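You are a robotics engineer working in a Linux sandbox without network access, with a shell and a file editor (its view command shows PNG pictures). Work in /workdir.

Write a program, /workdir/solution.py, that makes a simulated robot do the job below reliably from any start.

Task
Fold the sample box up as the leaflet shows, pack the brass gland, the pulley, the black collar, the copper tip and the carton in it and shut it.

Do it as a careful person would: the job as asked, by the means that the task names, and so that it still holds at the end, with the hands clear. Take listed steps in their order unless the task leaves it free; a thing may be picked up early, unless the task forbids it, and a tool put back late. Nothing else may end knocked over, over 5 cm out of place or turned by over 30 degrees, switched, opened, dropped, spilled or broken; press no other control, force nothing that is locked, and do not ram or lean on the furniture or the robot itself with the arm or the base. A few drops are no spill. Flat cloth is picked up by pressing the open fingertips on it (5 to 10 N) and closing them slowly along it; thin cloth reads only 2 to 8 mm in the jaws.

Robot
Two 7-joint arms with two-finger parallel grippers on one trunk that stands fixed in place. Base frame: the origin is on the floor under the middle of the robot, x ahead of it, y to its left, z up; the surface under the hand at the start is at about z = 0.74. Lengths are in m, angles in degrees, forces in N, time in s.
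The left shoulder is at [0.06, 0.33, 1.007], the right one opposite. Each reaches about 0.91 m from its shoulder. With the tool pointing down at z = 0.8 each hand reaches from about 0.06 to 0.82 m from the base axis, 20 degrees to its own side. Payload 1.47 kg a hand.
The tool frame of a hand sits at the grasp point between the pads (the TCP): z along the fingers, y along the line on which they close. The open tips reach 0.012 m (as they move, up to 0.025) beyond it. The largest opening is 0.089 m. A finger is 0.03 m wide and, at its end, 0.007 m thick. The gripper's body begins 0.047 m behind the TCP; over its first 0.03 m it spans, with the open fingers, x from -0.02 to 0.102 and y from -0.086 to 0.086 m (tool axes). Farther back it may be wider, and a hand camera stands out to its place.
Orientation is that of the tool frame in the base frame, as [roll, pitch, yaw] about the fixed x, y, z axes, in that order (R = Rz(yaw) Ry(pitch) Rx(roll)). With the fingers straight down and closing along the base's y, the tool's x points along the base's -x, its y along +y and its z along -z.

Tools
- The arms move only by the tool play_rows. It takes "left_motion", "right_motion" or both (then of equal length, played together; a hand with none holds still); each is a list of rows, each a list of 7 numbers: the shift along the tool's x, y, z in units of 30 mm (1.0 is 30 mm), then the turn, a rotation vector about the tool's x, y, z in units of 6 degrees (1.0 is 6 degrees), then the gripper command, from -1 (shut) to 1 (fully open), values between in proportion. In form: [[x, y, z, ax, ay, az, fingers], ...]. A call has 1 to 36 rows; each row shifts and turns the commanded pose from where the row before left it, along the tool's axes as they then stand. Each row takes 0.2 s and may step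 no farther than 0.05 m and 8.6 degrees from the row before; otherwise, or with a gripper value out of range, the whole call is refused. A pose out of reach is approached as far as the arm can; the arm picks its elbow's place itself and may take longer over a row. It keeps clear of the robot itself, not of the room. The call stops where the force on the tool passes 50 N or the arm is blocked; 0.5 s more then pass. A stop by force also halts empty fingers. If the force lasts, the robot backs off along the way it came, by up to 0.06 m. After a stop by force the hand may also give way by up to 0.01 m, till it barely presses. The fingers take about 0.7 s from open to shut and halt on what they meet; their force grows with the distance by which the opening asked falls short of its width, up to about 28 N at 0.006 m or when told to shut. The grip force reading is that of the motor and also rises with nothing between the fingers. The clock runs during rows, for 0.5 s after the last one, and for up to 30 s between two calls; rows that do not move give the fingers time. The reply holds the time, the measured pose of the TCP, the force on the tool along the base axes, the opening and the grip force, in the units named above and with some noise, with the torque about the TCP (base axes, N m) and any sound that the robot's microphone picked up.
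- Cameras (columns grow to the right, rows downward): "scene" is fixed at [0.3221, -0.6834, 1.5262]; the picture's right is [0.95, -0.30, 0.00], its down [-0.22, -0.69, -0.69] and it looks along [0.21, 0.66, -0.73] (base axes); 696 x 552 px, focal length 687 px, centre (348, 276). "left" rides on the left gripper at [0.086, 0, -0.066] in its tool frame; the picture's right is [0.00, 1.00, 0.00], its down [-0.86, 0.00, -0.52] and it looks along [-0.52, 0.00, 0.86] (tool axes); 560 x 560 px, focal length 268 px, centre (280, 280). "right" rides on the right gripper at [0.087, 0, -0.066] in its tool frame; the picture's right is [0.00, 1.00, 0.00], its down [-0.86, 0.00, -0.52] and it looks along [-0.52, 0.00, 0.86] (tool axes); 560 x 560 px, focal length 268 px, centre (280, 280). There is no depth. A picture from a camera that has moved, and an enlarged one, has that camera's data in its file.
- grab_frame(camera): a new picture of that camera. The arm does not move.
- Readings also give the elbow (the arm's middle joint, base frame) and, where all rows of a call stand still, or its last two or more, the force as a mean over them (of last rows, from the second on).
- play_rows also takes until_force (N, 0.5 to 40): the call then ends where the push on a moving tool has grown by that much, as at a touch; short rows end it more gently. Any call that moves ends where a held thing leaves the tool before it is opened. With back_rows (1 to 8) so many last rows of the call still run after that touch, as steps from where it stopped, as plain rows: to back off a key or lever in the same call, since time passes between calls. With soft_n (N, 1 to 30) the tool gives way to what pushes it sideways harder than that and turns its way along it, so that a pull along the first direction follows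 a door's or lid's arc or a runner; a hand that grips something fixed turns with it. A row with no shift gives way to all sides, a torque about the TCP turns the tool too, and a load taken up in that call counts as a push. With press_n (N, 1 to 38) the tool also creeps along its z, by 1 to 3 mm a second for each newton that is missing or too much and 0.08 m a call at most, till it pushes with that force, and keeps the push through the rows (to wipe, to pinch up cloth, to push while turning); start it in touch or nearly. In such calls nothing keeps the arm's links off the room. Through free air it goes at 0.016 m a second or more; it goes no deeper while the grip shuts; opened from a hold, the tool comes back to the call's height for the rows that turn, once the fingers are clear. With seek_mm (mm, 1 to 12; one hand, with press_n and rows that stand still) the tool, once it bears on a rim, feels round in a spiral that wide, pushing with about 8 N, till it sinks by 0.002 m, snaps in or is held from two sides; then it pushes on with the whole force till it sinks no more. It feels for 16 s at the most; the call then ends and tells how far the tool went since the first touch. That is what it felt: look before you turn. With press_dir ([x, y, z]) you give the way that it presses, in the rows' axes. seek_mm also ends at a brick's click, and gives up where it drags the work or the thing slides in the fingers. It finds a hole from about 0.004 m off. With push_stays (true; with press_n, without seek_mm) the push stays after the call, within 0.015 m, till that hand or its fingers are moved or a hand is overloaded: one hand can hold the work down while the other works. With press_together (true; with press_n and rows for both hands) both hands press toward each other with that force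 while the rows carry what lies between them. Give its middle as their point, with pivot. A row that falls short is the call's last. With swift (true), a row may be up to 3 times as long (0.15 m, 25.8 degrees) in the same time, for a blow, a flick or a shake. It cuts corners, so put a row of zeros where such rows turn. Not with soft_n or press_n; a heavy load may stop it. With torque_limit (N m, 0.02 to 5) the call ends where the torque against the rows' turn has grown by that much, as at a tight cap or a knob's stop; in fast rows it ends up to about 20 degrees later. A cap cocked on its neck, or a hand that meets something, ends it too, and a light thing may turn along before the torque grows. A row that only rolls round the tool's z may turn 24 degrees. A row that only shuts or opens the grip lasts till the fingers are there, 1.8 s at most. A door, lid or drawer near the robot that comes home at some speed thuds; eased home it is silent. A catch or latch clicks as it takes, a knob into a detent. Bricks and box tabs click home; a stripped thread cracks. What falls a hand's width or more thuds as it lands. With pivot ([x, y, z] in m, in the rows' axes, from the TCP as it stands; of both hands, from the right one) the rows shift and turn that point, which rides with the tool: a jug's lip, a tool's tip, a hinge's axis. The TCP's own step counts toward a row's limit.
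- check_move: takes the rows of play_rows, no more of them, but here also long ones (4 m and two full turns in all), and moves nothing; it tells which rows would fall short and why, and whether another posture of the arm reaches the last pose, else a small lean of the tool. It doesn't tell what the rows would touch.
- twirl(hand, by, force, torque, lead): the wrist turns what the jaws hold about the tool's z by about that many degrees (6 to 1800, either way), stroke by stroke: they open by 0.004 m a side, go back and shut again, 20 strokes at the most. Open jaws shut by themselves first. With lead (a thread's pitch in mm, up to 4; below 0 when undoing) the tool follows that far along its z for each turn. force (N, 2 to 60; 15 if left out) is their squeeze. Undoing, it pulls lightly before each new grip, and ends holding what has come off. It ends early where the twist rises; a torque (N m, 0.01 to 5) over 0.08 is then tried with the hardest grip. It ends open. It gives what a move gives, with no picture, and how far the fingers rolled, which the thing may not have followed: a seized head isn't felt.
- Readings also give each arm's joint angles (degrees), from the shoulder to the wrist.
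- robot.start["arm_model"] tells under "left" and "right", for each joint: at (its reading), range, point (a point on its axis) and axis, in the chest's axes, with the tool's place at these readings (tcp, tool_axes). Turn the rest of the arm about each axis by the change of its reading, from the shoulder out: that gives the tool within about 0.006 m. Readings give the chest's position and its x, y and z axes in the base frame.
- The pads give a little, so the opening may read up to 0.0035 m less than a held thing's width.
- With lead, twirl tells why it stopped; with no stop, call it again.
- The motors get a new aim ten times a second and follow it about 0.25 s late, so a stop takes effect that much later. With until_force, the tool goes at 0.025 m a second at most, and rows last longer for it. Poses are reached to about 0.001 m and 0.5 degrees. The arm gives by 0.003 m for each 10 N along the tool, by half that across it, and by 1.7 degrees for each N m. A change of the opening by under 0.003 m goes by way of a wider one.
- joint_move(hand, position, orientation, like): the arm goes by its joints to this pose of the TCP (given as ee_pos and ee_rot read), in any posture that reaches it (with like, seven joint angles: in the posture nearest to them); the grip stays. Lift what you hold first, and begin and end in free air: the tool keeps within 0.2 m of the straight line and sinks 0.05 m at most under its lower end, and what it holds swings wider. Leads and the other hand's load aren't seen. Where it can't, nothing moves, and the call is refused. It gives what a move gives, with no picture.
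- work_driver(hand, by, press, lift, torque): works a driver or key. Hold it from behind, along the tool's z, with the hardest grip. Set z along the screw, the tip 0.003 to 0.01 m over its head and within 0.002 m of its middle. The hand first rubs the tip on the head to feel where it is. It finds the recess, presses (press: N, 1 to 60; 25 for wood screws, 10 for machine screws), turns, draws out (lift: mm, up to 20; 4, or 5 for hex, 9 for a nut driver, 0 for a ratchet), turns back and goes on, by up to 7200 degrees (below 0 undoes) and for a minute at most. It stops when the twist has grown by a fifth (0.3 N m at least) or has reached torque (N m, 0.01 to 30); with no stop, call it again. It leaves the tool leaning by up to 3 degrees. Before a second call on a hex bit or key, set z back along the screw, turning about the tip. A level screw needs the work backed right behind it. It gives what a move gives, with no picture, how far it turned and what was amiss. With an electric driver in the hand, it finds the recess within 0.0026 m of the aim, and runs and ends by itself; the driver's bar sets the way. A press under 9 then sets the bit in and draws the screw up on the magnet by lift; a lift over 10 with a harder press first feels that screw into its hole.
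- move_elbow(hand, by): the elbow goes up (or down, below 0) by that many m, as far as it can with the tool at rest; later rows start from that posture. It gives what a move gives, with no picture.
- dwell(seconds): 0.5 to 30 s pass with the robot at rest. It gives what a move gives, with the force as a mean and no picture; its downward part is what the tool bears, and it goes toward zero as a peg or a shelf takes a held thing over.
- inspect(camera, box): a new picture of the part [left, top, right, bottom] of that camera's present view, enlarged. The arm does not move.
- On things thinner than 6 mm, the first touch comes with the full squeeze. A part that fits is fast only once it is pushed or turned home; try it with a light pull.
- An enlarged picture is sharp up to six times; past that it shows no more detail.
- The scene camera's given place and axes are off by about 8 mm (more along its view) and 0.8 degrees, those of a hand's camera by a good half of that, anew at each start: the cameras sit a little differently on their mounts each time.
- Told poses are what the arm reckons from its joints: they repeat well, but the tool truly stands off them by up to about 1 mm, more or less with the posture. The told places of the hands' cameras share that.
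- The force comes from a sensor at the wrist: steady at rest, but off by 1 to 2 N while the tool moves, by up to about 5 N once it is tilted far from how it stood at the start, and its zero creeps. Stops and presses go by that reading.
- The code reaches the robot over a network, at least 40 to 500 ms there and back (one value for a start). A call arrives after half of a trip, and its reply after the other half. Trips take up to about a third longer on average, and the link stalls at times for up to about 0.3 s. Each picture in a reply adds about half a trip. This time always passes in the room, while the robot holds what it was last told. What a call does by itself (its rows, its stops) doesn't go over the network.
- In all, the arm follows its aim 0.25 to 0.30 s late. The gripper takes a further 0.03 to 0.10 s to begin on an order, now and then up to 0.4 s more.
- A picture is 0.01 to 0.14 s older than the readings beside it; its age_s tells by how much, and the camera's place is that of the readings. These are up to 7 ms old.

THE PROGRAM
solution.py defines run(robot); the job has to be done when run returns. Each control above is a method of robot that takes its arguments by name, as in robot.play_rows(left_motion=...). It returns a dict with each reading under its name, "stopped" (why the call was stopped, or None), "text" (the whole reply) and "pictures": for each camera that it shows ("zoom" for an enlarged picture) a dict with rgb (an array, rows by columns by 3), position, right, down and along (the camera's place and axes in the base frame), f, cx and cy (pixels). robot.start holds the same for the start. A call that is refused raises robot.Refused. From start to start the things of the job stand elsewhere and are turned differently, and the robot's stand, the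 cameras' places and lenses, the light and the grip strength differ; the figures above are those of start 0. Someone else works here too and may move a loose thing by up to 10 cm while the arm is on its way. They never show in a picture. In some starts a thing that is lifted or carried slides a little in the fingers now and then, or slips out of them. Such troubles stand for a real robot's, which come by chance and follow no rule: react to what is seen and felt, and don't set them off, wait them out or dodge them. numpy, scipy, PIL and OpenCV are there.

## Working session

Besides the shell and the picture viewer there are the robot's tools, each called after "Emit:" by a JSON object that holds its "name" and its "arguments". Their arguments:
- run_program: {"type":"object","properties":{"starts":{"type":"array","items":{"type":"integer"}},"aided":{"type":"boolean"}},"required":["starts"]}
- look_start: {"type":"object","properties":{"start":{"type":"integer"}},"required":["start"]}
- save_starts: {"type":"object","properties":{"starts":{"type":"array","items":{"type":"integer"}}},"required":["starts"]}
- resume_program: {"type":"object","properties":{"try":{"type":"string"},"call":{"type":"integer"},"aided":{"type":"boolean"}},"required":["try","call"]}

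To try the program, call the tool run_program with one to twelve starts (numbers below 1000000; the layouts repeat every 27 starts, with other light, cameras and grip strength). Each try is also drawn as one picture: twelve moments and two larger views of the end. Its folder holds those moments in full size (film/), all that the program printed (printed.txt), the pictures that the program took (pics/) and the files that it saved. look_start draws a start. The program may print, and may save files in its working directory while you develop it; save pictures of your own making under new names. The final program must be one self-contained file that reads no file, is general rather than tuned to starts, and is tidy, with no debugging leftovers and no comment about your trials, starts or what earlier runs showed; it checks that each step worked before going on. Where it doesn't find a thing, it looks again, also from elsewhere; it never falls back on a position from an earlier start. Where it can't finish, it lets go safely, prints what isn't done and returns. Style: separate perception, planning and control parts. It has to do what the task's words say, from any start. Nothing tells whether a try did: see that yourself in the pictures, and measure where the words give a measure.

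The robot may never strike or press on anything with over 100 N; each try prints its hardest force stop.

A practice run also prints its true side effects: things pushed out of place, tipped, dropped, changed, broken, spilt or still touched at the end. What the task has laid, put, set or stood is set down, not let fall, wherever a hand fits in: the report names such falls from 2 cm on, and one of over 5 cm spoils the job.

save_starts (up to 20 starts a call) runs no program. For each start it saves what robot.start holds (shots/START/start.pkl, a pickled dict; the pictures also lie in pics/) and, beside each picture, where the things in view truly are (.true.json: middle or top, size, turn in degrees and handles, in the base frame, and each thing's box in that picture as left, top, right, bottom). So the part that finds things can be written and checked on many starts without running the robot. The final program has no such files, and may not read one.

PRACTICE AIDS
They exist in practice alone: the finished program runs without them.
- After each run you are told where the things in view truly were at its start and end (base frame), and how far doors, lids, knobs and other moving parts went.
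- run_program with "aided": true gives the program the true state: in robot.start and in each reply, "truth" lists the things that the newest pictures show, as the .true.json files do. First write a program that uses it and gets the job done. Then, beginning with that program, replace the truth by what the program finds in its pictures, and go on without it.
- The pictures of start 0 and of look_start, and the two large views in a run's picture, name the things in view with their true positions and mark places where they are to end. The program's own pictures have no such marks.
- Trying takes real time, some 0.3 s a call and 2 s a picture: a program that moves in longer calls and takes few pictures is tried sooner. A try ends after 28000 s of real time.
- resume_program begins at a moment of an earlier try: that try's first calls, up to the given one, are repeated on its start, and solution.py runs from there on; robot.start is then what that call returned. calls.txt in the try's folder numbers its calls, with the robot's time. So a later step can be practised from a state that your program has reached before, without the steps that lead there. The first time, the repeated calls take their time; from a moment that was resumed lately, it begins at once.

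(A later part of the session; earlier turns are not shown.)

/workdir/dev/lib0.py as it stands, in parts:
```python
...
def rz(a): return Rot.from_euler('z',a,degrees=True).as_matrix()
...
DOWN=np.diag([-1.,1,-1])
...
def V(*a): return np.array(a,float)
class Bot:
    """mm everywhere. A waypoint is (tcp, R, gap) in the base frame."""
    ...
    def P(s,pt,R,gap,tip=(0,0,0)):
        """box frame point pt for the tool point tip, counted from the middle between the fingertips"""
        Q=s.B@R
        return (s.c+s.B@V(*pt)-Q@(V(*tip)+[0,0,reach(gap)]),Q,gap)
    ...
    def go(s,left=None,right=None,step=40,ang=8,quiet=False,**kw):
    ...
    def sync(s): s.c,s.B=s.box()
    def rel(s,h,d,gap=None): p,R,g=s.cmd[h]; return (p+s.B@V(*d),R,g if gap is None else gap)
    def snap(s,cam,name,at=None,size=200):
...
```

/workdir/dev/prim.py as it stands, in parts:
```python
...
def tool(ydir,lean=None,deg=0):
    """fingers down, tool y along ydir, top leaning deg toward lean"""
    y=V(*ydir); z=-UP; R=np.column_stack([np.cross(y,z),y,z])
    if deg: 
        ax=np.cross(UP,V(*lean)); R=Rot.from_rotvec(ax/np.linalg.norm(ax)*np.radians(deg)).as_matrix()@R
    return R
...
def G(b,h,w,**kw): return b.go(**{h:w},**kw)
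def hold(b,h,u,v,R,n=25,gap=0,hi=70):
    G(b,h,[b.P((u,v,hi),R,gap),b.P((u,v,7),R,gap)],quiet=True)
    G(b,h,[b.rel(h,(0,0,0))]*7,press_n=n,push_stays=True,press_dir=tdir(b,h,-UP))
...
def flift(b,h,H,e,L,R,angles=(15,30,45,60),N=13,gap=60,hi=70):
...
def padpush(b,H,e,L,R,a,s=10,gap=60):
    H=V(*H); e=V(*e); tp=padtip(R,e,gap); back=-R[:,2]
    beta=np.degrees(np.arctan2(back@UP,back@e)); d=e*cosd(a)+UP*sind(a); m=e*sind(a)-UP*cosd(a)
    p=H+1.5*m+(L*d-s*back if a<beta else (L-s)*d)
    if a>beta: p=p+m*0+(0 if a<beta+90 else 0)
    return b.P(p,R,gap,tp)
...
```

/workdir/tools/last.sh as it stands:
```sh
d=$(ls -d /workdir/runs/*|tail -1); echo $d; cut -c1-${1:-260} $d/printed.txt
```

Emit:
{"name": "run_program", "arguments": {"starts": [11], "aided": true}}

```text
start 11: the program ran to its end; ended at 111 s after 59 calls; force stops 0; side effects: none; picture: runs/015_start11/film.png
truly, at the start (base frame, m): sample box middle [0.503, 0.021, 0.741], turned -101.0 degrees; brass gland middle [0.526, 0.219, 0.753], turned -54.0 degrees; sample box inside top [0.505, 0.021, 0.743], turned -101.0 degrees; pulley middle [0.592, 0.441, 0.75], turned -177.0 degrees; black collar middle [0.609, 0.279, 0.749], turned 46.0 degrees; copper tip middle [0.416, -0.266, 0.755], turned 46.0 degrees; carton middle [0.558, -0.275, 0.751], turned 36.0 degrees; sample box right side middle [0.483, -0.086, 0.741], turned to 0.0 degrees (shut 90.0, open 0.0); sample box right front ear middle [0.39, -0.069, 0.741], turned to -0.0 degrees (shut 90.0, open 0.0); sample box right back ear middle [0.572, -0.103, 0.741], turned to 0.0 degrees (shut 90.0, open 0.0); sample box left front ear middle [0.43, 0.146, 0.741], turned to -0.0 degrees (shut 90.0, open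 0.0); sample box left side middle [0.523, 0.128, 0.741], turned to 0.0 degrees (shut 90.0, open 0.0); sample box front wall middle [0.413, 0.038, 0.741], turned to -0.0 degrees (shut 90.0, open 0.0); sample box wall top middle [0.387, 0.043, 0.741], turned to -0.0 degrees (shut 90.0, open 0.0); sample box inner wall middle [0.362, 0.047, 0.741], turned to 0.0 degrees (shut 90.0, open 0.0); sample box back wall middle [0.593, 0.004, 0.741], turned to -0.0 degrees (shut 90.0, open 0.0)
truly, at the end (base frame, m): sample box middle [0.509, 0.022, 0.741], turned -101.0 degrees; brass gland middle [0.526, 0.219, 0.753], turned -54.0 degrees; sample box inside top [0.511, 0.021, 0.743], turned -101.0 degrees; pulley middle [0.592, 0.441, 0.75], turned -177.0 degrees; black collar middle [0.609, 0.279, 0.749], turned 46.0 degrees; copper tip middle [0.416, -0.266, 0.755], turned 46.0 degrees; carton middle [0.558, -0.275, 0.751], turned 36.0 degrees; sample box left front ear middle [0.446, 0.108, 0.773], turned to 65.0 degrees (shut 90.0, open 0.0); sample box left side middle [0.527, 0.116, 0.762], turned to 64.2 degrees (shut 90.0, open 0.0); sample box inner wall middle [0.369, 0.048, 0.742], turned to -0.0 degrees (shut 90.0, open 0.0); sample box wall top middle [0.394, 0.044, 0.742], turned to -0.0 degrees (shut 90.0, open 0.0); sample box front wall middle [0.419, 0.039, 0.742], turned to 0.0 degrees (shut 90.0, open 0.0); sample box left back ear middle [0.596, 0.081, 0.772], turned to 71.3 degrees (shut 90.0, open 0.0)
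truly, parts that move: sample box right side turns from 90 (shut) to 0 (open) degrees: 0 at the start, 0 to 133.9 on the way, 65.3 at the end; sample box right front ear turns from 90 (shut) to 0 (open) degrees: -0 at the start, -0 to 130 on the way, 65.3 at the end; sample box right back ear turns from 90 (shut) to 0 (open) degrees: 0 at the start, -0.1 to 137.1 on the way, 69.2 at the end; sample box left front ear turns from 90 (shut) to 0 (open) degrees: -0 at the start, -0 to 129.6 on the way, 65 at the end; sample box left side turns from 90 (shut) to 0 (open) degrees: 0 at the start, 0 to 134.1 on the way, 64.2 at the end; sample box front wall turns from 90 (shut) to 0 (open) degrees: -0 at the start, -0 to -0 on the way, 0 at the end; sample box wall top turns from 90 (shut) to 0 (open) degrees: -0 at the start, -0 to -0 on the way, -0 at the end; sample box inner wall turns from 90 (shut) to 0 (open) degrees: 0 at the start, 0 to 0 on the way, -0 at the end
.9 -129.5    0.6]
11 t19 R tip[  1.7 -98.   12. ] F[ -0.4 -12.5  -0.6] g62.3  rs=11 box(1,0,0;-0,0)
12 t20 R tip[  1.6 -92.9  23.8] F[  0.4 -14.7   2.8] g63.4  rs=27 box(2,1,0;-0,0)
13 t22 R tip[  1.7 -83.7  35.6] F[ -1.  -11.7   6.4] g62.6  rs=47 box(2,1,0;-0,0)
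14 t23 R tip[  1.7 -71.2  44.5] F[-1.4 -8.3  9.3] g62.3  rs=67 box(2,1,0;-0,0)
15 t24 R tip[   0.1 -103.2   15.8] F[-0.4 -0.1  0.4] g60.5  rs=30 box(2,1,0;-0,0)
16 t28 R tip[  0.5 -48.6  30.8] F[-1.3 -2.6  3.8] g26.3  rs=134 box(2,1,0;-0,0)
17 t30 R tip[  0.2 -97.8  30.5] F[-0.3 -0.3  0.1] g26.3  rs=67 box(2,1,0;-0,0)
22 t38 R tip[  0.9 -48.5   2.6] F[-4.7 -6.8 24.3] g0.0  rs=67 box(1,1,0;-0,0)
24 t41 L tip[ -0.6 108.7   3. ] F[ 0.3 -0.3  0.1] g60.1 STOP row 3 (he force on the tool changed by as much rs=67 box(1,0,0;0,0)
26 t44 L tip[  0.5 101.6   3. ] F[ 0.4  1.2 -0.3] g60.5 STOP row 5 (he force on the tool changed by as much rs=67 box(1,1,0;0,0)
27 t46 L tip[  0.9 100.2   2.9] F[-0.4 12.   1.8] g62.3  rs=67 box(1,0,0;0,0)
  edge at [  0.7 130.1   0.2]
28 t47 L tip[ 0.7 98.6 12.4] F[ 0.7 13.4 -0.8] g62.6  ls=13 rs=67 box(1,0,0;0,0)
29 t48 L tip[ 1.  93.2 24.9] F[-0. 13.  3.] g62.6  ls=30 rs=67 box(1,0,0;-0,0)
30 t50 L tip[ 1.3 83.7 36.6] F[-1.4 10.4  6.7] g62.3  rs=67 ls=50 box(1,0,0;-0,0)
31 t52 L tip[ 1.3 70.9 44.7] F[-2.9  7.4  9. ] g61.9  rs=67 ls=70 box(1,0,0;-0,0)
32 t53 L tip[ -0.3 100.4  15. ] F[ 0.1 -0.1  0.1] g60.1  ls=32 rs=67 box(1,0,0;-0,0)
33 t56 L tip[ 0.7 48.9 31. ] F[-0.   1.6  2.7] g26.3  rs=67 ls=134 box(1,0,0;-0,0)
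34 t59 L tip[-0.1 96.8 30. ] F[ 0.3 -0.3  0. ] g26.3  ls=67 rs=67 box(1,0,0;-0,0)
37 t66 L tip[-47.5  45.6  27.1] F[-0.4 -0.2  0.2] g0.0  lfe=130 rs=67 ls=69 box(-0,1,0;-0,0)
39 t69 L tip[-107.9   70.8   71.7] F[ 0.3 -0.   0.1] g0.0  rs=67 lfe=65 ls=65 box(1,1,0;-0,0)
41 t76 L tip[43.8 52.  27.1] F[-0.6 -1.3  1. ] g0.0  lbe=135 rs=67 ls=65 lfe=65 box(1,1,0;-0,0)
43 t79 L tip[106.2  74.3  71.8] F[0.2 0.1 0. ] g0.0  rs=67 lbe=71 ls=64 box(1,1,0;-0,0)
47 t86 L tip[ 1.2 49.5  2.3] F[-4.2  1.7 13.9] g0.0  ls=64 lbe=71 lfe=65 rs=67 box(1,0,0;-0,0)
49 t93 R tip[-46.5 -45.3  26.9] F[-0.8 -0.4  0.3] g0.0  rfe=130 ls=64 rs=70 lbe=71 lfe=65 box(0,0,0;0,0)
51 t96 R tip[-108.3  -70.3   72.4] F[-0.3 -0.3  0. ] g0.0  ls=64 rfe=65 lbe=71 lfe=65 rs=66 box(1,0,0;0,0)
53 t102 R tip[ 43.  -52.4  27.1] F[-0.4  0.1  0.6] g0.0  rbe=137 ls=64 rs=66 lbe=71 lfe=65 rfe=65 box(1,-1,0;0,0)
55 t105 R tip[102.5 -66.6  71.6] F[-0.2 -0.6  0. ] g0.0  ls=64 rbe=69 lbe=71 lfe=65 rs=65 box(1,-1,0;0,0)
```

```bash
cd /workdir; tools/last.sh | head -16 | tail -7; d=$(ls -d runs/*|tail -1); cp $d/f1.png /tmp/a.png; tail -1 $d/calls.txt
```

```text
14 t23 R tip[  1.7 -71.2  44.5] F[-1.4 -8.3  9.3] g62.3  rs=67 box(2,1,0;-0,0)
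15 t24 R tip[   0.1 -103.2   15.8] F[-0.4 -0.1  0.4] g60.5  rs=30 box(2,1,0;-0,0)
16 t28 R tip[  0.5 -48.6  30.8] F[-1.3 -2.6  3.8] g26.3  rs=134 box(2,1,0;-0,0)
17 t30 R tip[  0.2 -97.8  30.5] F[-0.3 -0.3  0.1] g26.3  rs=67 box(2,1,0;-0,0)
22 t38 R tip[  0.9 -48.5   2.6] F[-4.7 -6.8 24.3] g0.0  rs=67 box(1,1,0;-0,0)
24 t41 L tip[ -0.6 108.7   3. ] F[ 0.3 -0.3  0.1] g60.1 STOP row 3 (he force on the tool changed by as much rs=67 box(1,0,0;0,0)
26 t44 L tip[  0.5 101.6   3. ] F[ 0.4  1.2 -0.3] g60.5 STOP row 5 (he force on the tool changed by as much rs=67 box(1,1,0;0,0)
59 110.8 s grab_frame
```

View /tmp/a.png

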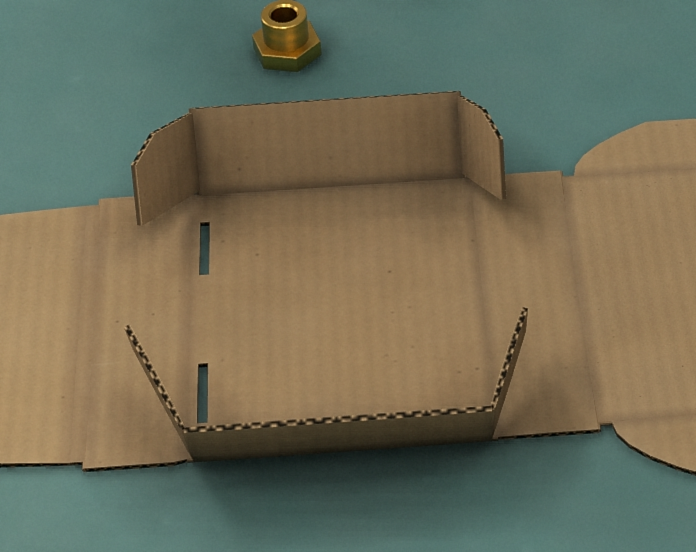

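```bash
cd /workdir && cat dev/model.py && cat dev/lib0.py && cat dev/prim.py && cat dev/e4.py && cat tools/mk.sh tools/last.sh && ls runs
```

```text
import numpy as np, cv2, itertools
from scipy.spatial import cKDTree, ConvexHull
def reach(gap): return 59.1+55*np.sqrt(1-((gap/2-9)/55)**2)+61-150
def boxv(x,y,z): return np.array(list(itertools.product(x,y,z)),float)
def gripper(g):
    """convex parts in the tool frame"""
    t=reach(g); P={}
    for s in(-1,1):
        h=g/2
        P[f'fing{s}']=np.vstack([boxv((-15,15),(s*h,s*(h+6)),(t,t-42)),boxv((-11,11),(s*h,s*(h+13)),(t-9,)),boxv((-11,11),(s*(h+4),s*(h+44)),(t-58,t-70))])
        P[f'kn{s}']=np.vstack([boxv((-14,14),(s*(h+4),s*(h+42)),(t-58,t-70)),boxv((-14,14),(s*14,s*48),(-78,-98))])
    P['body']=np.vstack([boxv((-22,22),(-47,47),(-47,)),boxv((-30,30),(-50,50),(-100,)),boxv((-38,38),(-42,42),(-150,))])
    P['back']=boxv((-52,-28),(-16,16),(-80,-122))
    P['cam']=boxv((72,104),(-14,14),(-60,-93))
    P['strut']=np.vstack([boxv((80,90),(-6,6),(-80,-88)),boxv((28,),(-6,6),(-100,-118))])
    P['wrist']=boxv((-42,42),(-42,42),(-150,-290))
    return P
_cloud={}
def cloud(g):
    g=round(g/4)*4
    if g not in _cloud:
        pts=[]
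        for v in gripper(g).values():
            for tri in v[ConvexHull(v,qhull_options='QJ').simplices]:
                n=int(max(np.linalg.norm(tri-np.roll(tri,1,0),axis=1))/6)+1
                i,j=np.meshgrid(np.arange(n+1),np.arange(n+1)); m=i+j<=n
                pts.append(tri[0]+np.outer(i[m]/n,tri[1]-tri[0])+np.outer(j[m]/n,tri[2]-tri[0]))
        p=np.vstack(pts); p=p[np.unique(np.round(p/4).astype(int),axis=0,return_index=True)[1]]
        _cloud[g]=(p,cKDTree(p))
    return _cloud[g]
def clearance(a,b):
    if np.linalg.norm(a[0]-b[0])>420: return 99
    p=(cloud(a[2])[0]@a[1].T+a[0]-b[0])@b[1]
    return min(99,cloud(b[2])[1].query(p,distance_upper_bound=40)[0].min())
def edges(v):
    H=ConvexHull(v,qhull_options='QJ'); E=set()
    for i,s in enumerate(H.simplices):
        for j,nb in enumerate(H.neighbors[i]):
            if H.equations[i,:3]@H.equations[nb,:3]<0.999: E.add(tuple(sorted(np.delete(s,j))))
    return E
def project(pic,P):
    d=P-np.asarray(pic['position'])*1000; z=d@np.asarray(pic['along'])
    return np.stack([pic['cx']+pic['f']*(d@np.asarray(pic['right']))/z, pic['cy']+pic['f']*(d@np.asarray(pic['down']))/z],-1)
def draw(im,pic,parts,p,R,col=(255,0,0),off=(0,0)):
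    for v in parts.values():
        q=project(pic,v@R.T+p)+off
        for a,b in edges(v): cv2.line(im,tuple(int(x) for x in q[a]),tuple(int(x) for x in q[b]),col,1,cv2.LINE_AA)
import time, re, numpy as np
from PIL import Image
from scipy.spatial.transform import Rotation as Rot
np.set_printoptions(precision=1,suppress=True,linewidth=200)
def rpy(r): return Rot.from_euler('xyz',r,degrees=True).as_matrix()
def rz(a): return Rot.from_euler('z',a,degrees=True).as_matrix()
def rx(a): return Rot.from_euler('x',a,degrees=True).as_matrix()
def ry(a): return Rot.from_euler('y',a,degrees=True).as_matrix()
def sind(a): return np.sin(np.radians(a))
def cosd(a): return np.cos(np.radians(a))
DOWN=np.diag([-1.,1,-1])
def reach(gap): return 59.1+55*np.sqrt(1-((gap/2-9)/55)**2)+61-150
def V(*a): return np.array(a,float)
class Bot:
    """mm everywhere. A waypoint is (tcp, R, gap) in the base frame."""
    def __init__(s,robot):
        s.r=robot; s.last=robot.start; s.T={}; s.upd(robot.start); s.n=0; s.dirty={'left','right'}
        s.cmd={h:(*s.meas(h),min(89,robot.start[h+'_finger_gap']*1000)) for h in('left','right')}
        s.scene=robot.start.get('pictures',{}).get('scene')
        if 'sample box' not in s.T: s.scene=s.upd(robot.grab_frame(camera='scene'))['pictures']['scene']
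        s.c,s.B=s.box()
    def upd(s,o):
        if 'left_ee_pos' in o: s.last=o
        if o.get('truth'):
            s.T={k:t for k,t in s.T.items() if k=='sample box'}
            for t in o['truth']: s.T[t['name']]=t
        return o
    def meas(s,h): return np.array(s.last[h+'_ee_pos'])*1000,rpy(s.last[h+'_ee_rot'])
    def F(s,h): return s.B.T@np.array(s.last[h+'_ft_force'])
    def rows(s,h,wps):
        p,R,_=s.cmd[h]; out=[]
        for (q,Q,g) in wps:
            out.append([float(x) for x in list(R.T@(q-p)/30)+list(np.degrees(Rot.from_matrix(R.T@Q).as_rotvec())/6)+[np.clip(g/44.5-1,-1,1)]]); p,R=q,Q
        return out
    def P(s,pt,R,gap,tip=(0,0,0)):
        """box frame point pt for the tool point tip, counted from the middle between the fingertips"""
        Q=s.B@R
        return (s.c+s.B@V(*pt)-Q@(V(*tip)+[0,0,reach(gap)]),Q,gap)
    def tip(s,h,tip=(0,0,0)):
        p,R=s.meas(h); return s.B.T@(p+R@(V(*tip)+[0,0,reach(s.last[h+'_finger_gap']*1000)])-s.c)
    def dense(s,h,wps,step,ang,frm=None):
        out=[]; p,R,g0=frm or s.cmd[h]
        for q,Q,g in wps:
            rv=Rot.from_matrix(R.T@Q).as_rotvec()
            n=max(1,int(np.ceil(max(np.linalg.norm(q-p)/step,np.degrees(np.linalg.norm(rv))/ang)-1e-6)))
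            out+=[(p+(q-p)*k/n,R@Rot.from_rotvec(rv*k/n).as_matrix(),g0+(g-g0)*k/n) for k in range(1,n+1)]
            p,R,g0=q,Q,g
        return out
    def go(s,left=None,right=None,step=40,ang=8,quiet=False,**kw):
        D={h:s.dense(h,w if isinstance(w,list) else [w],step,ang) for h,w in(('left',left),('right',right)) if w is not None}
        n=max(len(w) for w in D.values())
        for h in D: D[h]+=[D[h][-1]]*(n-len(D[h]))
        cl=min(clearance(*[D[h][k] if h in D else (*s.meas(h),s.cmd[h][2]) for h in('left','right')]) for k in sorted(set(list(range(0,n,2))+[n-1])))
        if cl<12: print('   !! hands clearance %.0f'%cl)
        for i in range(0,n,36):
            part={h:w[i:i+36] for h,w in D.items()}
            o=s.upd(s.r.play_rows(**{h+'_motion':s.rows(h,w) for h,w in part.items()},**kw)); s.n+=1
            m=re.search(r'row (\d+)',o['stopped'] or '')
            for h,w in part.items():
                if o['stopped'] and m:
                    k=int(m.group(1))-1; a=w[k-1] if k else s.cmd[h]; e=w[k]
                    if 'on the row' in o['stopped']:
                        best=None
                        for j in range(k+1):
                            a=w[j-1] if j else s.cmd[h]; e=w[j]
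                            d=e[0]-a[0]; f=np.clip((s.meas(h)[0]-a[0])@d/max(d@d,1e-9),0,1); q=a[0]+f*d
                            dist=np.linalg.norm(q-s.meas(h)[0])
                            if best is None or dist<=best[0]+1e-6: best=(dist,(q,a[1]@Rot.from_rotvec(f*Rot.from_matrix(a[1].T@e[1]).as_rotvec()).as_matrix(),e[2]))
                        s.cmd[h]=best[1]
                    else: s.cmd[h]=(*s.meas(h),e[2])
                else:
                    s.cmd[h]=w[-1]
                    if 'press_n' in kw:
                        p,R,g=w[-1]; z=R@V(*kw.get('press_dir',(0,0,1))); z/=np.linalg.norm(z); s.cmd[h]=(p+z*(z@(s.meas(h)[0]-p)-0.5*z@np.array(o[h+'_ft_force'])),R,g); s.dirty.add(h)
                    elif np.linalg.norm(o[h+'_ft_force'])<1.5:
                        p,R,g=w[-1]; e=s.meas(h)[0]-p
                        if np.linalg.norm(e)>4: print('   !! off',h,e,o['text'].split('chest axes')[-1][60:]); s.cmd[h]=(*s.meas(h),g)
                        else: s.cmd[h]=(p+(1 if h in s.dirty else 0.25)*e,R,g)
                        s.dirty.discard(h)
            if not quiet or o['stopped']: s.report(D,o)
            if o['stopped']: break
        return o
    def report(s,hs,o):
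        extra=[l for l in o['text'].split('\n') if not re.match(r'(left|right)(_| joints allow)|chest|time_s|stopped',l)]
        print(s.n,'t%.0f'%o['time_s'],*[f"{h[0].upper()} tip{s.tip(h)} F{s.F(h)} g{o[h+'_finger_gap']*1000:.1f}" for h in hs],('STOP '+o['stopped'][11:18]+o['stopped'][31:70].replace('the force on the tool','') if o['stopped'] else ''),s.angles(),*extra)
    def angles(s): 
        sh=lambda n:''.join(w[0] for w in n[11:].split())
        c,B=s.box(); d=s.B.T@(c-s.c); b=s.T['sample box']
        return ' '.join(f"{sh(n)}={t['now']:.0f}" for n,t in s.T.items() if 'now' in t and abs(t['now'])>0.5)+f" box({d[0]:.0f},{d[1]:.0f},{b['centre'][2]*1000-741:.0f};{np.degrees(np.arctan2((s.B.T@B)[1,0],(s.B.T@B)[0,0])):.0f},{b['tilt']})"
    def box(s):
        b=s.T['sample box']; c=np.array(b['centre'])*1000; c[2]=740
        T=s.T; yaw=b['yaw']+90
        for n1,n2,k in(('left side','right side',-90),('back wall','front wall',0)):
            if 'sample box '+n1 in T and 'sample box '+n2 in T:
                d=np.array(T['sample box '+n1]['pivot'])-T['sample box '+n2]['pivot']; y=np.degrees(np.arctan2(d[1],d[0]))+k
                if abs((y-yaw+180)%360-180)<1.2: yaw=yaw+((y-yaw+180)%360-180)/2
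        return c,rz(yaw)
    def sync(s): s.c,s.B=s.box()
    def rel(s,h,d,gap=None): p,R,g=s.cmd[h]; return (p+s.B@V(*d),R,g if gap is None else gap)
    def snap(s,cam,name,at=None,size=200):
        box=None
        if at is not None:
            s.scene=s.scene or s.upd(s.r.grab_frame(camera='scene'))['pictures']['scene']
            pic=s.scene; d=(s.c+s.B@V(*at))/1000-pic['position']; z=d@pic['along']
            x=pic['cx']+pic['f']*(d@pic['right'])/z; y=pic['cy']+pic['f']*(d@pic['down'])/z; r=pic['f']*size/2000/z
            box=[int(max(0,x-r*1.26)),int(max(0,y-r)),int(min(696,x+r*1.26)),int(min(552,y+r))]
        o=s.upd(s.r.inspect(camera=cam,box=box) if box else s.r.grab_frame(camera=cam)); s.n+=1
        pic=list(o['pictures'].values())[0]; Image.fromarray(pic['rgb']).save(name+'.png'); return pic
UP=V(0,0,1)
SG={'left':1,'right':-1}; OTHER={'left':'right','right':'left'}
def tool(ydir,lean=None,deg=0):
    """fingers down, tool y along ydir, top leaning deg toward lean"""
    y=V(*ydir); z=-UP; R=np.column_stack([np.cross(y,z),y,z])
    if deg: 
        ax=np.cross(UP,V(*lean)); R=Rot.from_rotvec(ax/np.linalg.norm(ax)*np.radians(deg)).as_matrix()@R
    return R
def tdir(b,h,d): return [float(x) for x in b.cmd[h][1].T@b.B@V(*d)]
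def G(b,h,w,**kw): return b.go(**{h:w},**kw)
def hold(b,h,u,v,R,n=25,gap=0,hi=70):
    G(b,h,[b.P((u,v,hi),R,gap),b.P((u,v,7),R,gap)],quiet=True)
    G(b,h,[b.rel(h,(0,0,0))]*7,press_n=n,push_stays=True,press_dir=tdir(b,h,-UP))
def up(b,h,z=70,gap=None):
    G(b,h,b.rel(h,(0,0,z-b.tip(h)[2]),gap),quiet=True)
def padtip(R,e,gap): return (0,np.sign(R[:,1]@e)*gap/2,0)
def flift(b,h,H,e,L,R,angles=(15,30,45,60),N=13,gap=60,hi=70):
    H=V(*H); e=V(*e); tp=padtip(R,e,gap); start=H+e*(L+7); start[2]=0
    G(b,h,[b.P(start+UP*hi,R,gap,tp),b.P(start+UP*5,R,gap,tp)],quiet=True)
    G(b,h,b.rel(h,(0,0,-9)),until_force=2,step=3)
    G(b,h,b.rel(h,(0,0,-0.5)),quiet=True)
    G(b,h,b.rel(h,-e*14),until_force=5,step=3)
    G(b,h,[b.rel(h,(0,0,0))]*5,press_n=N,press_dir=tdir(b,h,-e))
    print('  edge at',b.tip(h,tp))
    arc=lambda a:L*(e*cosd(a)+UP*sind(a)); a0=0
    for a1 in angles:
        m=(a0+a1)/2
        G(b,h,[b.rel(h,arc(a)-arc(a0)) for a in np.linspace(a0,a1,5)[1:]],press_n=N,press_dir=tdir(b,h,-arc(m)/L)); a0=a1
def padpush(b,H,e,L,R,a,s=10,gap=60):
    H=V(*H); e=V(*e); tp=padtip(R,e,gap); back=-R[:,2]
    beta=np.degrees(np.arctan2(back@UP,back@e)); d=e*cosd(a)+UP*sind(a); m=e*sind(a)-UP*cosd(a)
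    p=H+1.5*m+(L*d-s*back if a<beta else (L-s)*d)
    if a>beta: p=p+m*0+(0 if a<beta+90 else 0)
    return b.P(p,R,gap,tp)
def side(b,h):
    s=SG[h]; o=OTHER[h]; e=V(0,s,0); H=(0,86.6*s,1.5); R=tool((0,1,0),e,6)
    b.go(**{h:b.P((0,150*s,80),R,60),o:b.P((0,-50*s,80),tool((0,1,0),-e,12),0)},quiet=True)
    hold(b,o,0,-50*s,tool((0,1,0),-e,12)); b.sync()
    flift(b,h,H,e,44.6,R)
    w=padpush(b,H,e,44.6,R,28); 
    G(b,h,[b.rel(h,e*36),(w[0]+b.B@e*6,*w[1:])])
    RG=lambda a:(tool((0,1,0),e,np.interp(a,(90,135),(6,16))),a,10,np.interp(a,(50,100),(60,26)))
    G(b,h,[padpush(b,H,e,44.6,*RG(a)) for a in np.arange(28,141,8)])
    G(b,h,[padpush(b,H,e,44.6,*RG(a)[:3],26) for a in np.arange(130,55,-12)])
    up(b,h,80)
def ear(b,h,f,amax=140):
    s=SG[h]; R=tool((0,1,0),(0,s,0),5)
    H=V(65.6*f,s*89,0); e=V(f,0,0); n=V(0,-s,0); r=(42 if f<0 else 38)
    def at(a,clear=0):
        d=e*cosd(a)+n*sind(a); m=e*sind(a)-n*cosd(a)
        half=V(13*np.sign(m[0]),15*np.sign(m[1]),0)
        p=H+d*r+m*(1.5+clear+half@m)+UP*27
        return p
    p0=at(0,25)
    G(b,h,[b.P(p0+UP*45,R,0),b.P(p0,R,0)],quiet=True)
    G(b,h,[b.P(at(a),R,0) for a in np.arange(0,amax+1,10)])
    G(b,h,[b.P(at(a),R,0) for a in np.arange(amax-15,49,-15)],quiet=True)
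    up(b,h,72); b.report([h],b.last)
def run(robot):
    b=Bot(robot)
    b.go(left=(V(380,400,1000),DOWN,89),right=(V(330,-480,1000),DOWN,89),quiet=True)
    b.snap('scene','f0'); b.sync()
    side(b,'right'); up(b,'left',80); b.sync()
    side(b,'left'); b.sync()
    ear(b,'left',-1); ear(b,'left',1,155)
    up(b,'right',80)
    b.go(right=b.P((0,-150,80),DOWN,0),left=b.P((0,50,80),tool((0,1,0),(0,1,0),12),0),quiet=True)
    hold(b,'left',0,50,tool((0,1,0),(0,1,0),12),15); b.sync()
    ear(b,'right',-1); ear(b,'right',1,150)
    up(b,'left',80)
    b.go(left=(V(380,400,1000),DOWN,89),right=(V(330,-480,1000),DOWN,89),quiet=True)
    b.snap('scene','f1',(20,0,20),260)
    b.snap('scene','f2')
cd /workdir; cat dev/model.py dev/lib0.py dev/prim.py "$@" > solution.py; python3 -c "import solution"
d=$(ls -d /workdir/runs/*|tail -1); echo $d; cut -c1-${1:-260} $d/printed.txt
002_start0
004_start1
005_start11
006_start11
007_start11
008_start11
009_start11
010_start11
011_start11
012_start1
013_start11
014_start11
015_start11
```

View /workdir/start0/pics/000_scene.png

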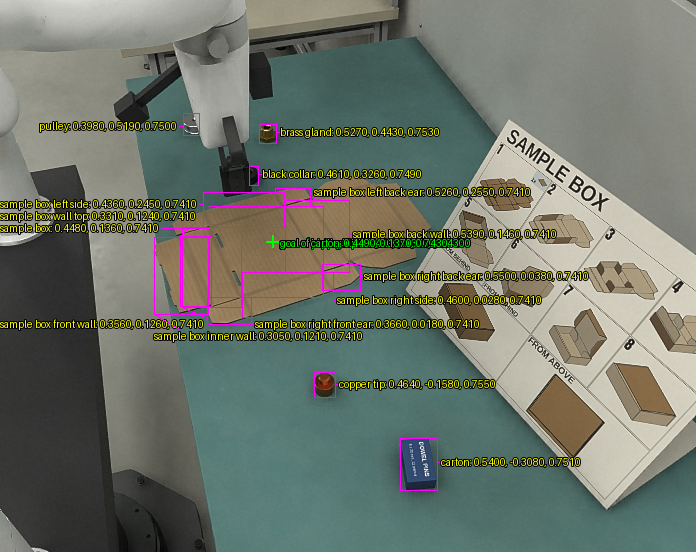

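```bash
cd /workdir && ls runs/015_start11 runs/015_start11/pics && tail -15 runs/015_start11/printed.txt | cut -c1-260 && tail -5 runs/015_start11/calls.txt | cut -c1-200; cat shots/11/pics/000_scene.true.json | head -c 5000
```

```text
runs/015_start11:
calls.txt
f0.png
f1.png
f2.png
film
film.png
pics
printed.txt
solution.py

runs/015_start11/pics:
000_left.json
000_left.png
000_right.json
000_right.png
000_scene.json
000_scene.png
002_scene.json
002_scene.png
076_zoom.json
076_zoom.png
077_scene.json
077_scene.png
29 t48 L tip[ 1.  93.2 24.9] F[-0. 13.  3.] g62.6  ls=30 rs=67 box(1,0,0;-0,0)
30 t50 L tip[ 1.3 83.7 36.6] F[-1.4 10.4  6.7] g62.3  rs=67 ls=50 box(1,0,0;-0,0)
31 t52 L tip[ 1.3 70.9 44.7] F[-2.9  7.4  9. ] g61.9  rs=67 ls=70 box(1,0,0;-0,0)
32 t53 L tip[ -0.3 100.4  15. ] F[ 0.1 -0.1  0.1] g60.1  ls=32 rs=67 box(1,0,0;-0,0)
33 t56 L tip[ 0.7 48.9 31. ] F[-0.   1.6  2.7] g26.3  rs=67 ls=134 box(1,0,0;-0,0)
34 t59 L tip[-0.1 96.8 30. ] F[ 0.3 -0.3  0. ] g26.3  ls=67 rs=67 box(1,0,0;-0,0)
37 t66 L tip[-47.5  45.6  27.1] F[-0.4 -0.2  0.2] g0.0  lfe=130 rs=67 ls=69 box(-0,1,0;-0,0)
39 t69 L tip[-107.9   70.8   71.7] F[ 0.3 -0.   0.1] g0.0  rs=67 lfe=65 ls=65 box(1,1,0;-0,0)
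41 t76 L tip[43.8 52.  27.1] F[-0.6 -1.3  1. ] g0.0  lbe=135 rs=67 ls=65 lfe=65 box(1,1,0;-0,0)
43 t79 L tip[106.2  74.3  71.8] F[0.2 0.1 0. ] g0.0  rs=67 lbe=71 ls=64 box(1,1,0;-0,0)
47 t86 L tip[ 1.2 49.5  2.3] F[-4.2  1.7 13.9] g0.0  ls=64 lbe=71 lfe=65 rs=67 box(1,0,0;-0,0)
49 t93 R tip[-46.5 -45.3  26.9] F[-0.8 -0.4  0.3] g0.0  rfe=130 ls=64 rs=70 lbe=71 lfe=65 box(0,0,0;0,0)
51 t96 R tip[-108.3  -70.3   72.4] F[-0.3 -0.3  0. ] g0.0  ls=64 rfe=65 lbe=71 lfe=65 rs=66 box(1,0,0;0,0)
53 t102 R tip[ 43.  -52.4  27.1] F[-0.4  0.1  0.6] g0.0  rbe=137 ls=64 rs=66 lbe=71 lfe=65 rfe=65 box(1,-1,0;0,0)
55 t105 R tip[102.5 -66.6  71.6] F[-0.2 -0.6  0. ] g0.0  ls=64 rbe=69 lbe=71 lfe=65 rs=65 box(1,-1,0;0,0)
55 104.7 s play_rows
56 106.5 s play_rows
57 110.0 s play_rows
58 110.2 s inspect
59 110.8 s grab_frame
{"time_s": 0.0, "things": [{"name": "sample box", "centre": [0.503, 0.021, 0.741], "size": [0.173, 0.138, 0.003], "yaw": -101.0, "tilt": 0, "foot_top_z": [0.74, 0.743], "box": [262, 252, 342, 326]}, {"name": "brass gland", "centre": [0.526, 0.219, 0.753], "size": [0.037, 0.032, 0.026], "yaw": -54.0, "tilt": 0, "foot_top_z": [0.74, 0.766], "box": [282, 205, 300, 224]}, {"name": "sample box inside", "top": [0.505, 0.021, 0.743], "size": [0.146, 0.101], "yaw": -101.0}, {"name": "pulley", "centre": [0.592, 0.441, 0.75], "size": [0.048, 0.048, 0.02], "yaw": -177.0, "tilt": 0, "foot_top_z": [0.74, 0.76], "box": [299, 142, 310, 161]}, {"name": "black collar", "centre": [0.609, 0.279, 0.749], "size": [0.038, 0.038, 0.018], "yaw": 46.0, "tilt": 0, "foot_top_z": [0.74, 0.758], "box": [314, 183, 332, 200]}, {"name": "copper tip", "centre": [0.416, -0.266, 0.755], "size": [0.028, 0.028, 0.03], "yaw": 46.0, "tilt": 0, "foot_top_z": [0.74, 0.77], "box": [274, 418, 294, 442]}, {"name":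 "carton", "centre": [0.558, -0.275, 0.751], "size": [0.058, 0.036, 0.022], "yaw": 36.0, "tilt": 0, "foot_top_z": [0.74, 0.762], "box": [358, 389, 400, 435]}, {"name": "sample box right side", "centre": [0.483, -0.086, 0.741], "moves": "turns", "axis": [-0.98, 0.18, 0.0], "pivot": [0.487, -0.064, 0.741], "now": 0.0, "shut_open": [90.0, 0.0], "box": [263, 319, 343, 346]}, {"name": "sample box right front ear", "centre": [0.39, -0.069, 0.741], "handles": [[0.369, -0.06, 0.741]], "moves": "turns", "axis": [0.18, 0.98, 0.0], "pivot": [0.418, -0.075, 0.741], "now": -0.0, "shut_open": [90.0, 0.0], "box": [228, 326, 264, 347]}, {"name": "sample box right back ear", "centre": [0.572, -0.103, 0.741], "handles": [[0.592, -0.102, 0.741]], "moves": "turns", "axis": [-0.18, -0.98, 0.0], "pivot": [0.547, -0.099, 0.741], "now": 0.0, "shut_open": [90.0, 0.0], "box": [341, 318, 373, 339]}, {"name": "sample box left front ear", "centre": [0.43, 0.146, 0.741], "handles": [[0.407, 0.141, 0.741]], "moves": "turns", "axis": [0.18, 0.98, 0.0], "pivot": [0.459, 0.141, 0.741], "now": -0.0, "shut_open": [90.0, 0.0], "box": [234, 242, 255, 258]}, {"name": "sample box left side", "centre": [0.523, 0.128, 0.741], "moves": "turns", "axis": [0.98, -0.18, 0.0], "pivot": [0.519, 0.106, 0.741], "now": 0.0, "shut_open": [90.0, 0.0], "box": [281, 236, 334, 255]}, {"name": "sample box front wall", "centre": [0.413, 0.038, 0.741], "moves": "turns", "axis": [0.18, 0.98, 0.0], "pivot": [0.435, 0.034, 0.741], "now": -0.0, "shut_open": [90.0, 0.0], "box": [235, 256, 263, 328]}, {"name": "sample box wall top", "centre": [0.387, 0.043, 0.741], "moves": "turns", "axis": [0.18, 0.98, 0.0], "pivot": [0.391, 0.042, 0.741], "now": -0.0, "shut_open": [90.0, 0.0], "box": [231, 259, 239, 327]}, {"name": "sample box inner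 wall", "centre": [0.362, 0.047, 0.741], "handles": [[0.348, 0.05, 0.741]], "moves": "turns", "axis": [0.18, 0.98, 0.0], "pivot": [0.384, 0.043, 0.741], "now": 0.0, "shut_open": [90.0, 0.0], "box": [205, 259, 236, 327]}, {"name": "sample box back wall", "centre": [0.593, 0.004, 0.741], "moves": "turns", "axis": [-0.18, -0.98, 0.0], "pivot": [0.571, 0.008, 0.741], "now": -0.0, "shut_open": [90.0, 0.0], "box": [336, 250, 369, 320]}]}
```

View /workdir/runs/015_start11/f1.png

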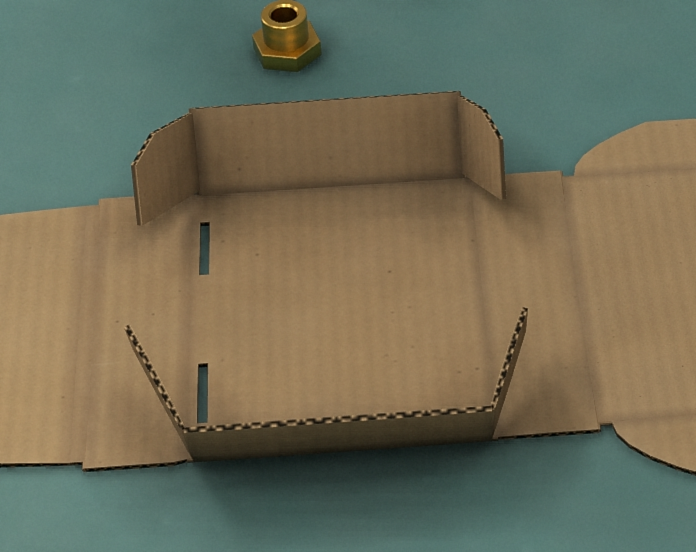

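```bash
cd /workdir && cat > dev/e5.py <<'EOF'
def run(robot):
    b=Bot(robot)
    RH=tool((0,-1,0),(1,0.6,0),14)
    RP=tool((1,0,0),(-1,0,0),6)
    print('camera dirs',RH[:,0],RP[:,0])
    b.go(left=[b.P((60,250,160),rz(90)@DOWN,0),b.P((40,120,130),rz(179)@DOWN,0),b.P((15,40,90),RH,0)],right=[b.P((-140,-200,150),RP,60),b.P((-140,-10,90),RP,60)],quiet=True)
    hold(b,'left',15,40,RH); b.sync()
    h='right'; H=(-69.1,-10,1.5); e=V(-1,0,0); L=94.1
    flift(b,h,H,e,L,RP,angles=(10,20,32,45),N=11)
    b.snap('scene','g0',(-40,0,30),260)
    w=padpush(b,H,e,L,RP,15)
    G(b,h,[b.rel(h,e*45),(w[0]+b.B@e*10,*w[1:])])
    G(b,h,[padpush(b,H,e,L,RP,a) for a in np.arange(15,76,10)])
    for a in (85,92,99,106,113,120):
        G(b,h,[padpush(b,H,e,L,RP,a)])
    b.snap('scene','g1',(-40,0,30),260)
EOF
sh tools/mk.sh dev/e5.py
```

```text
(no output)
```

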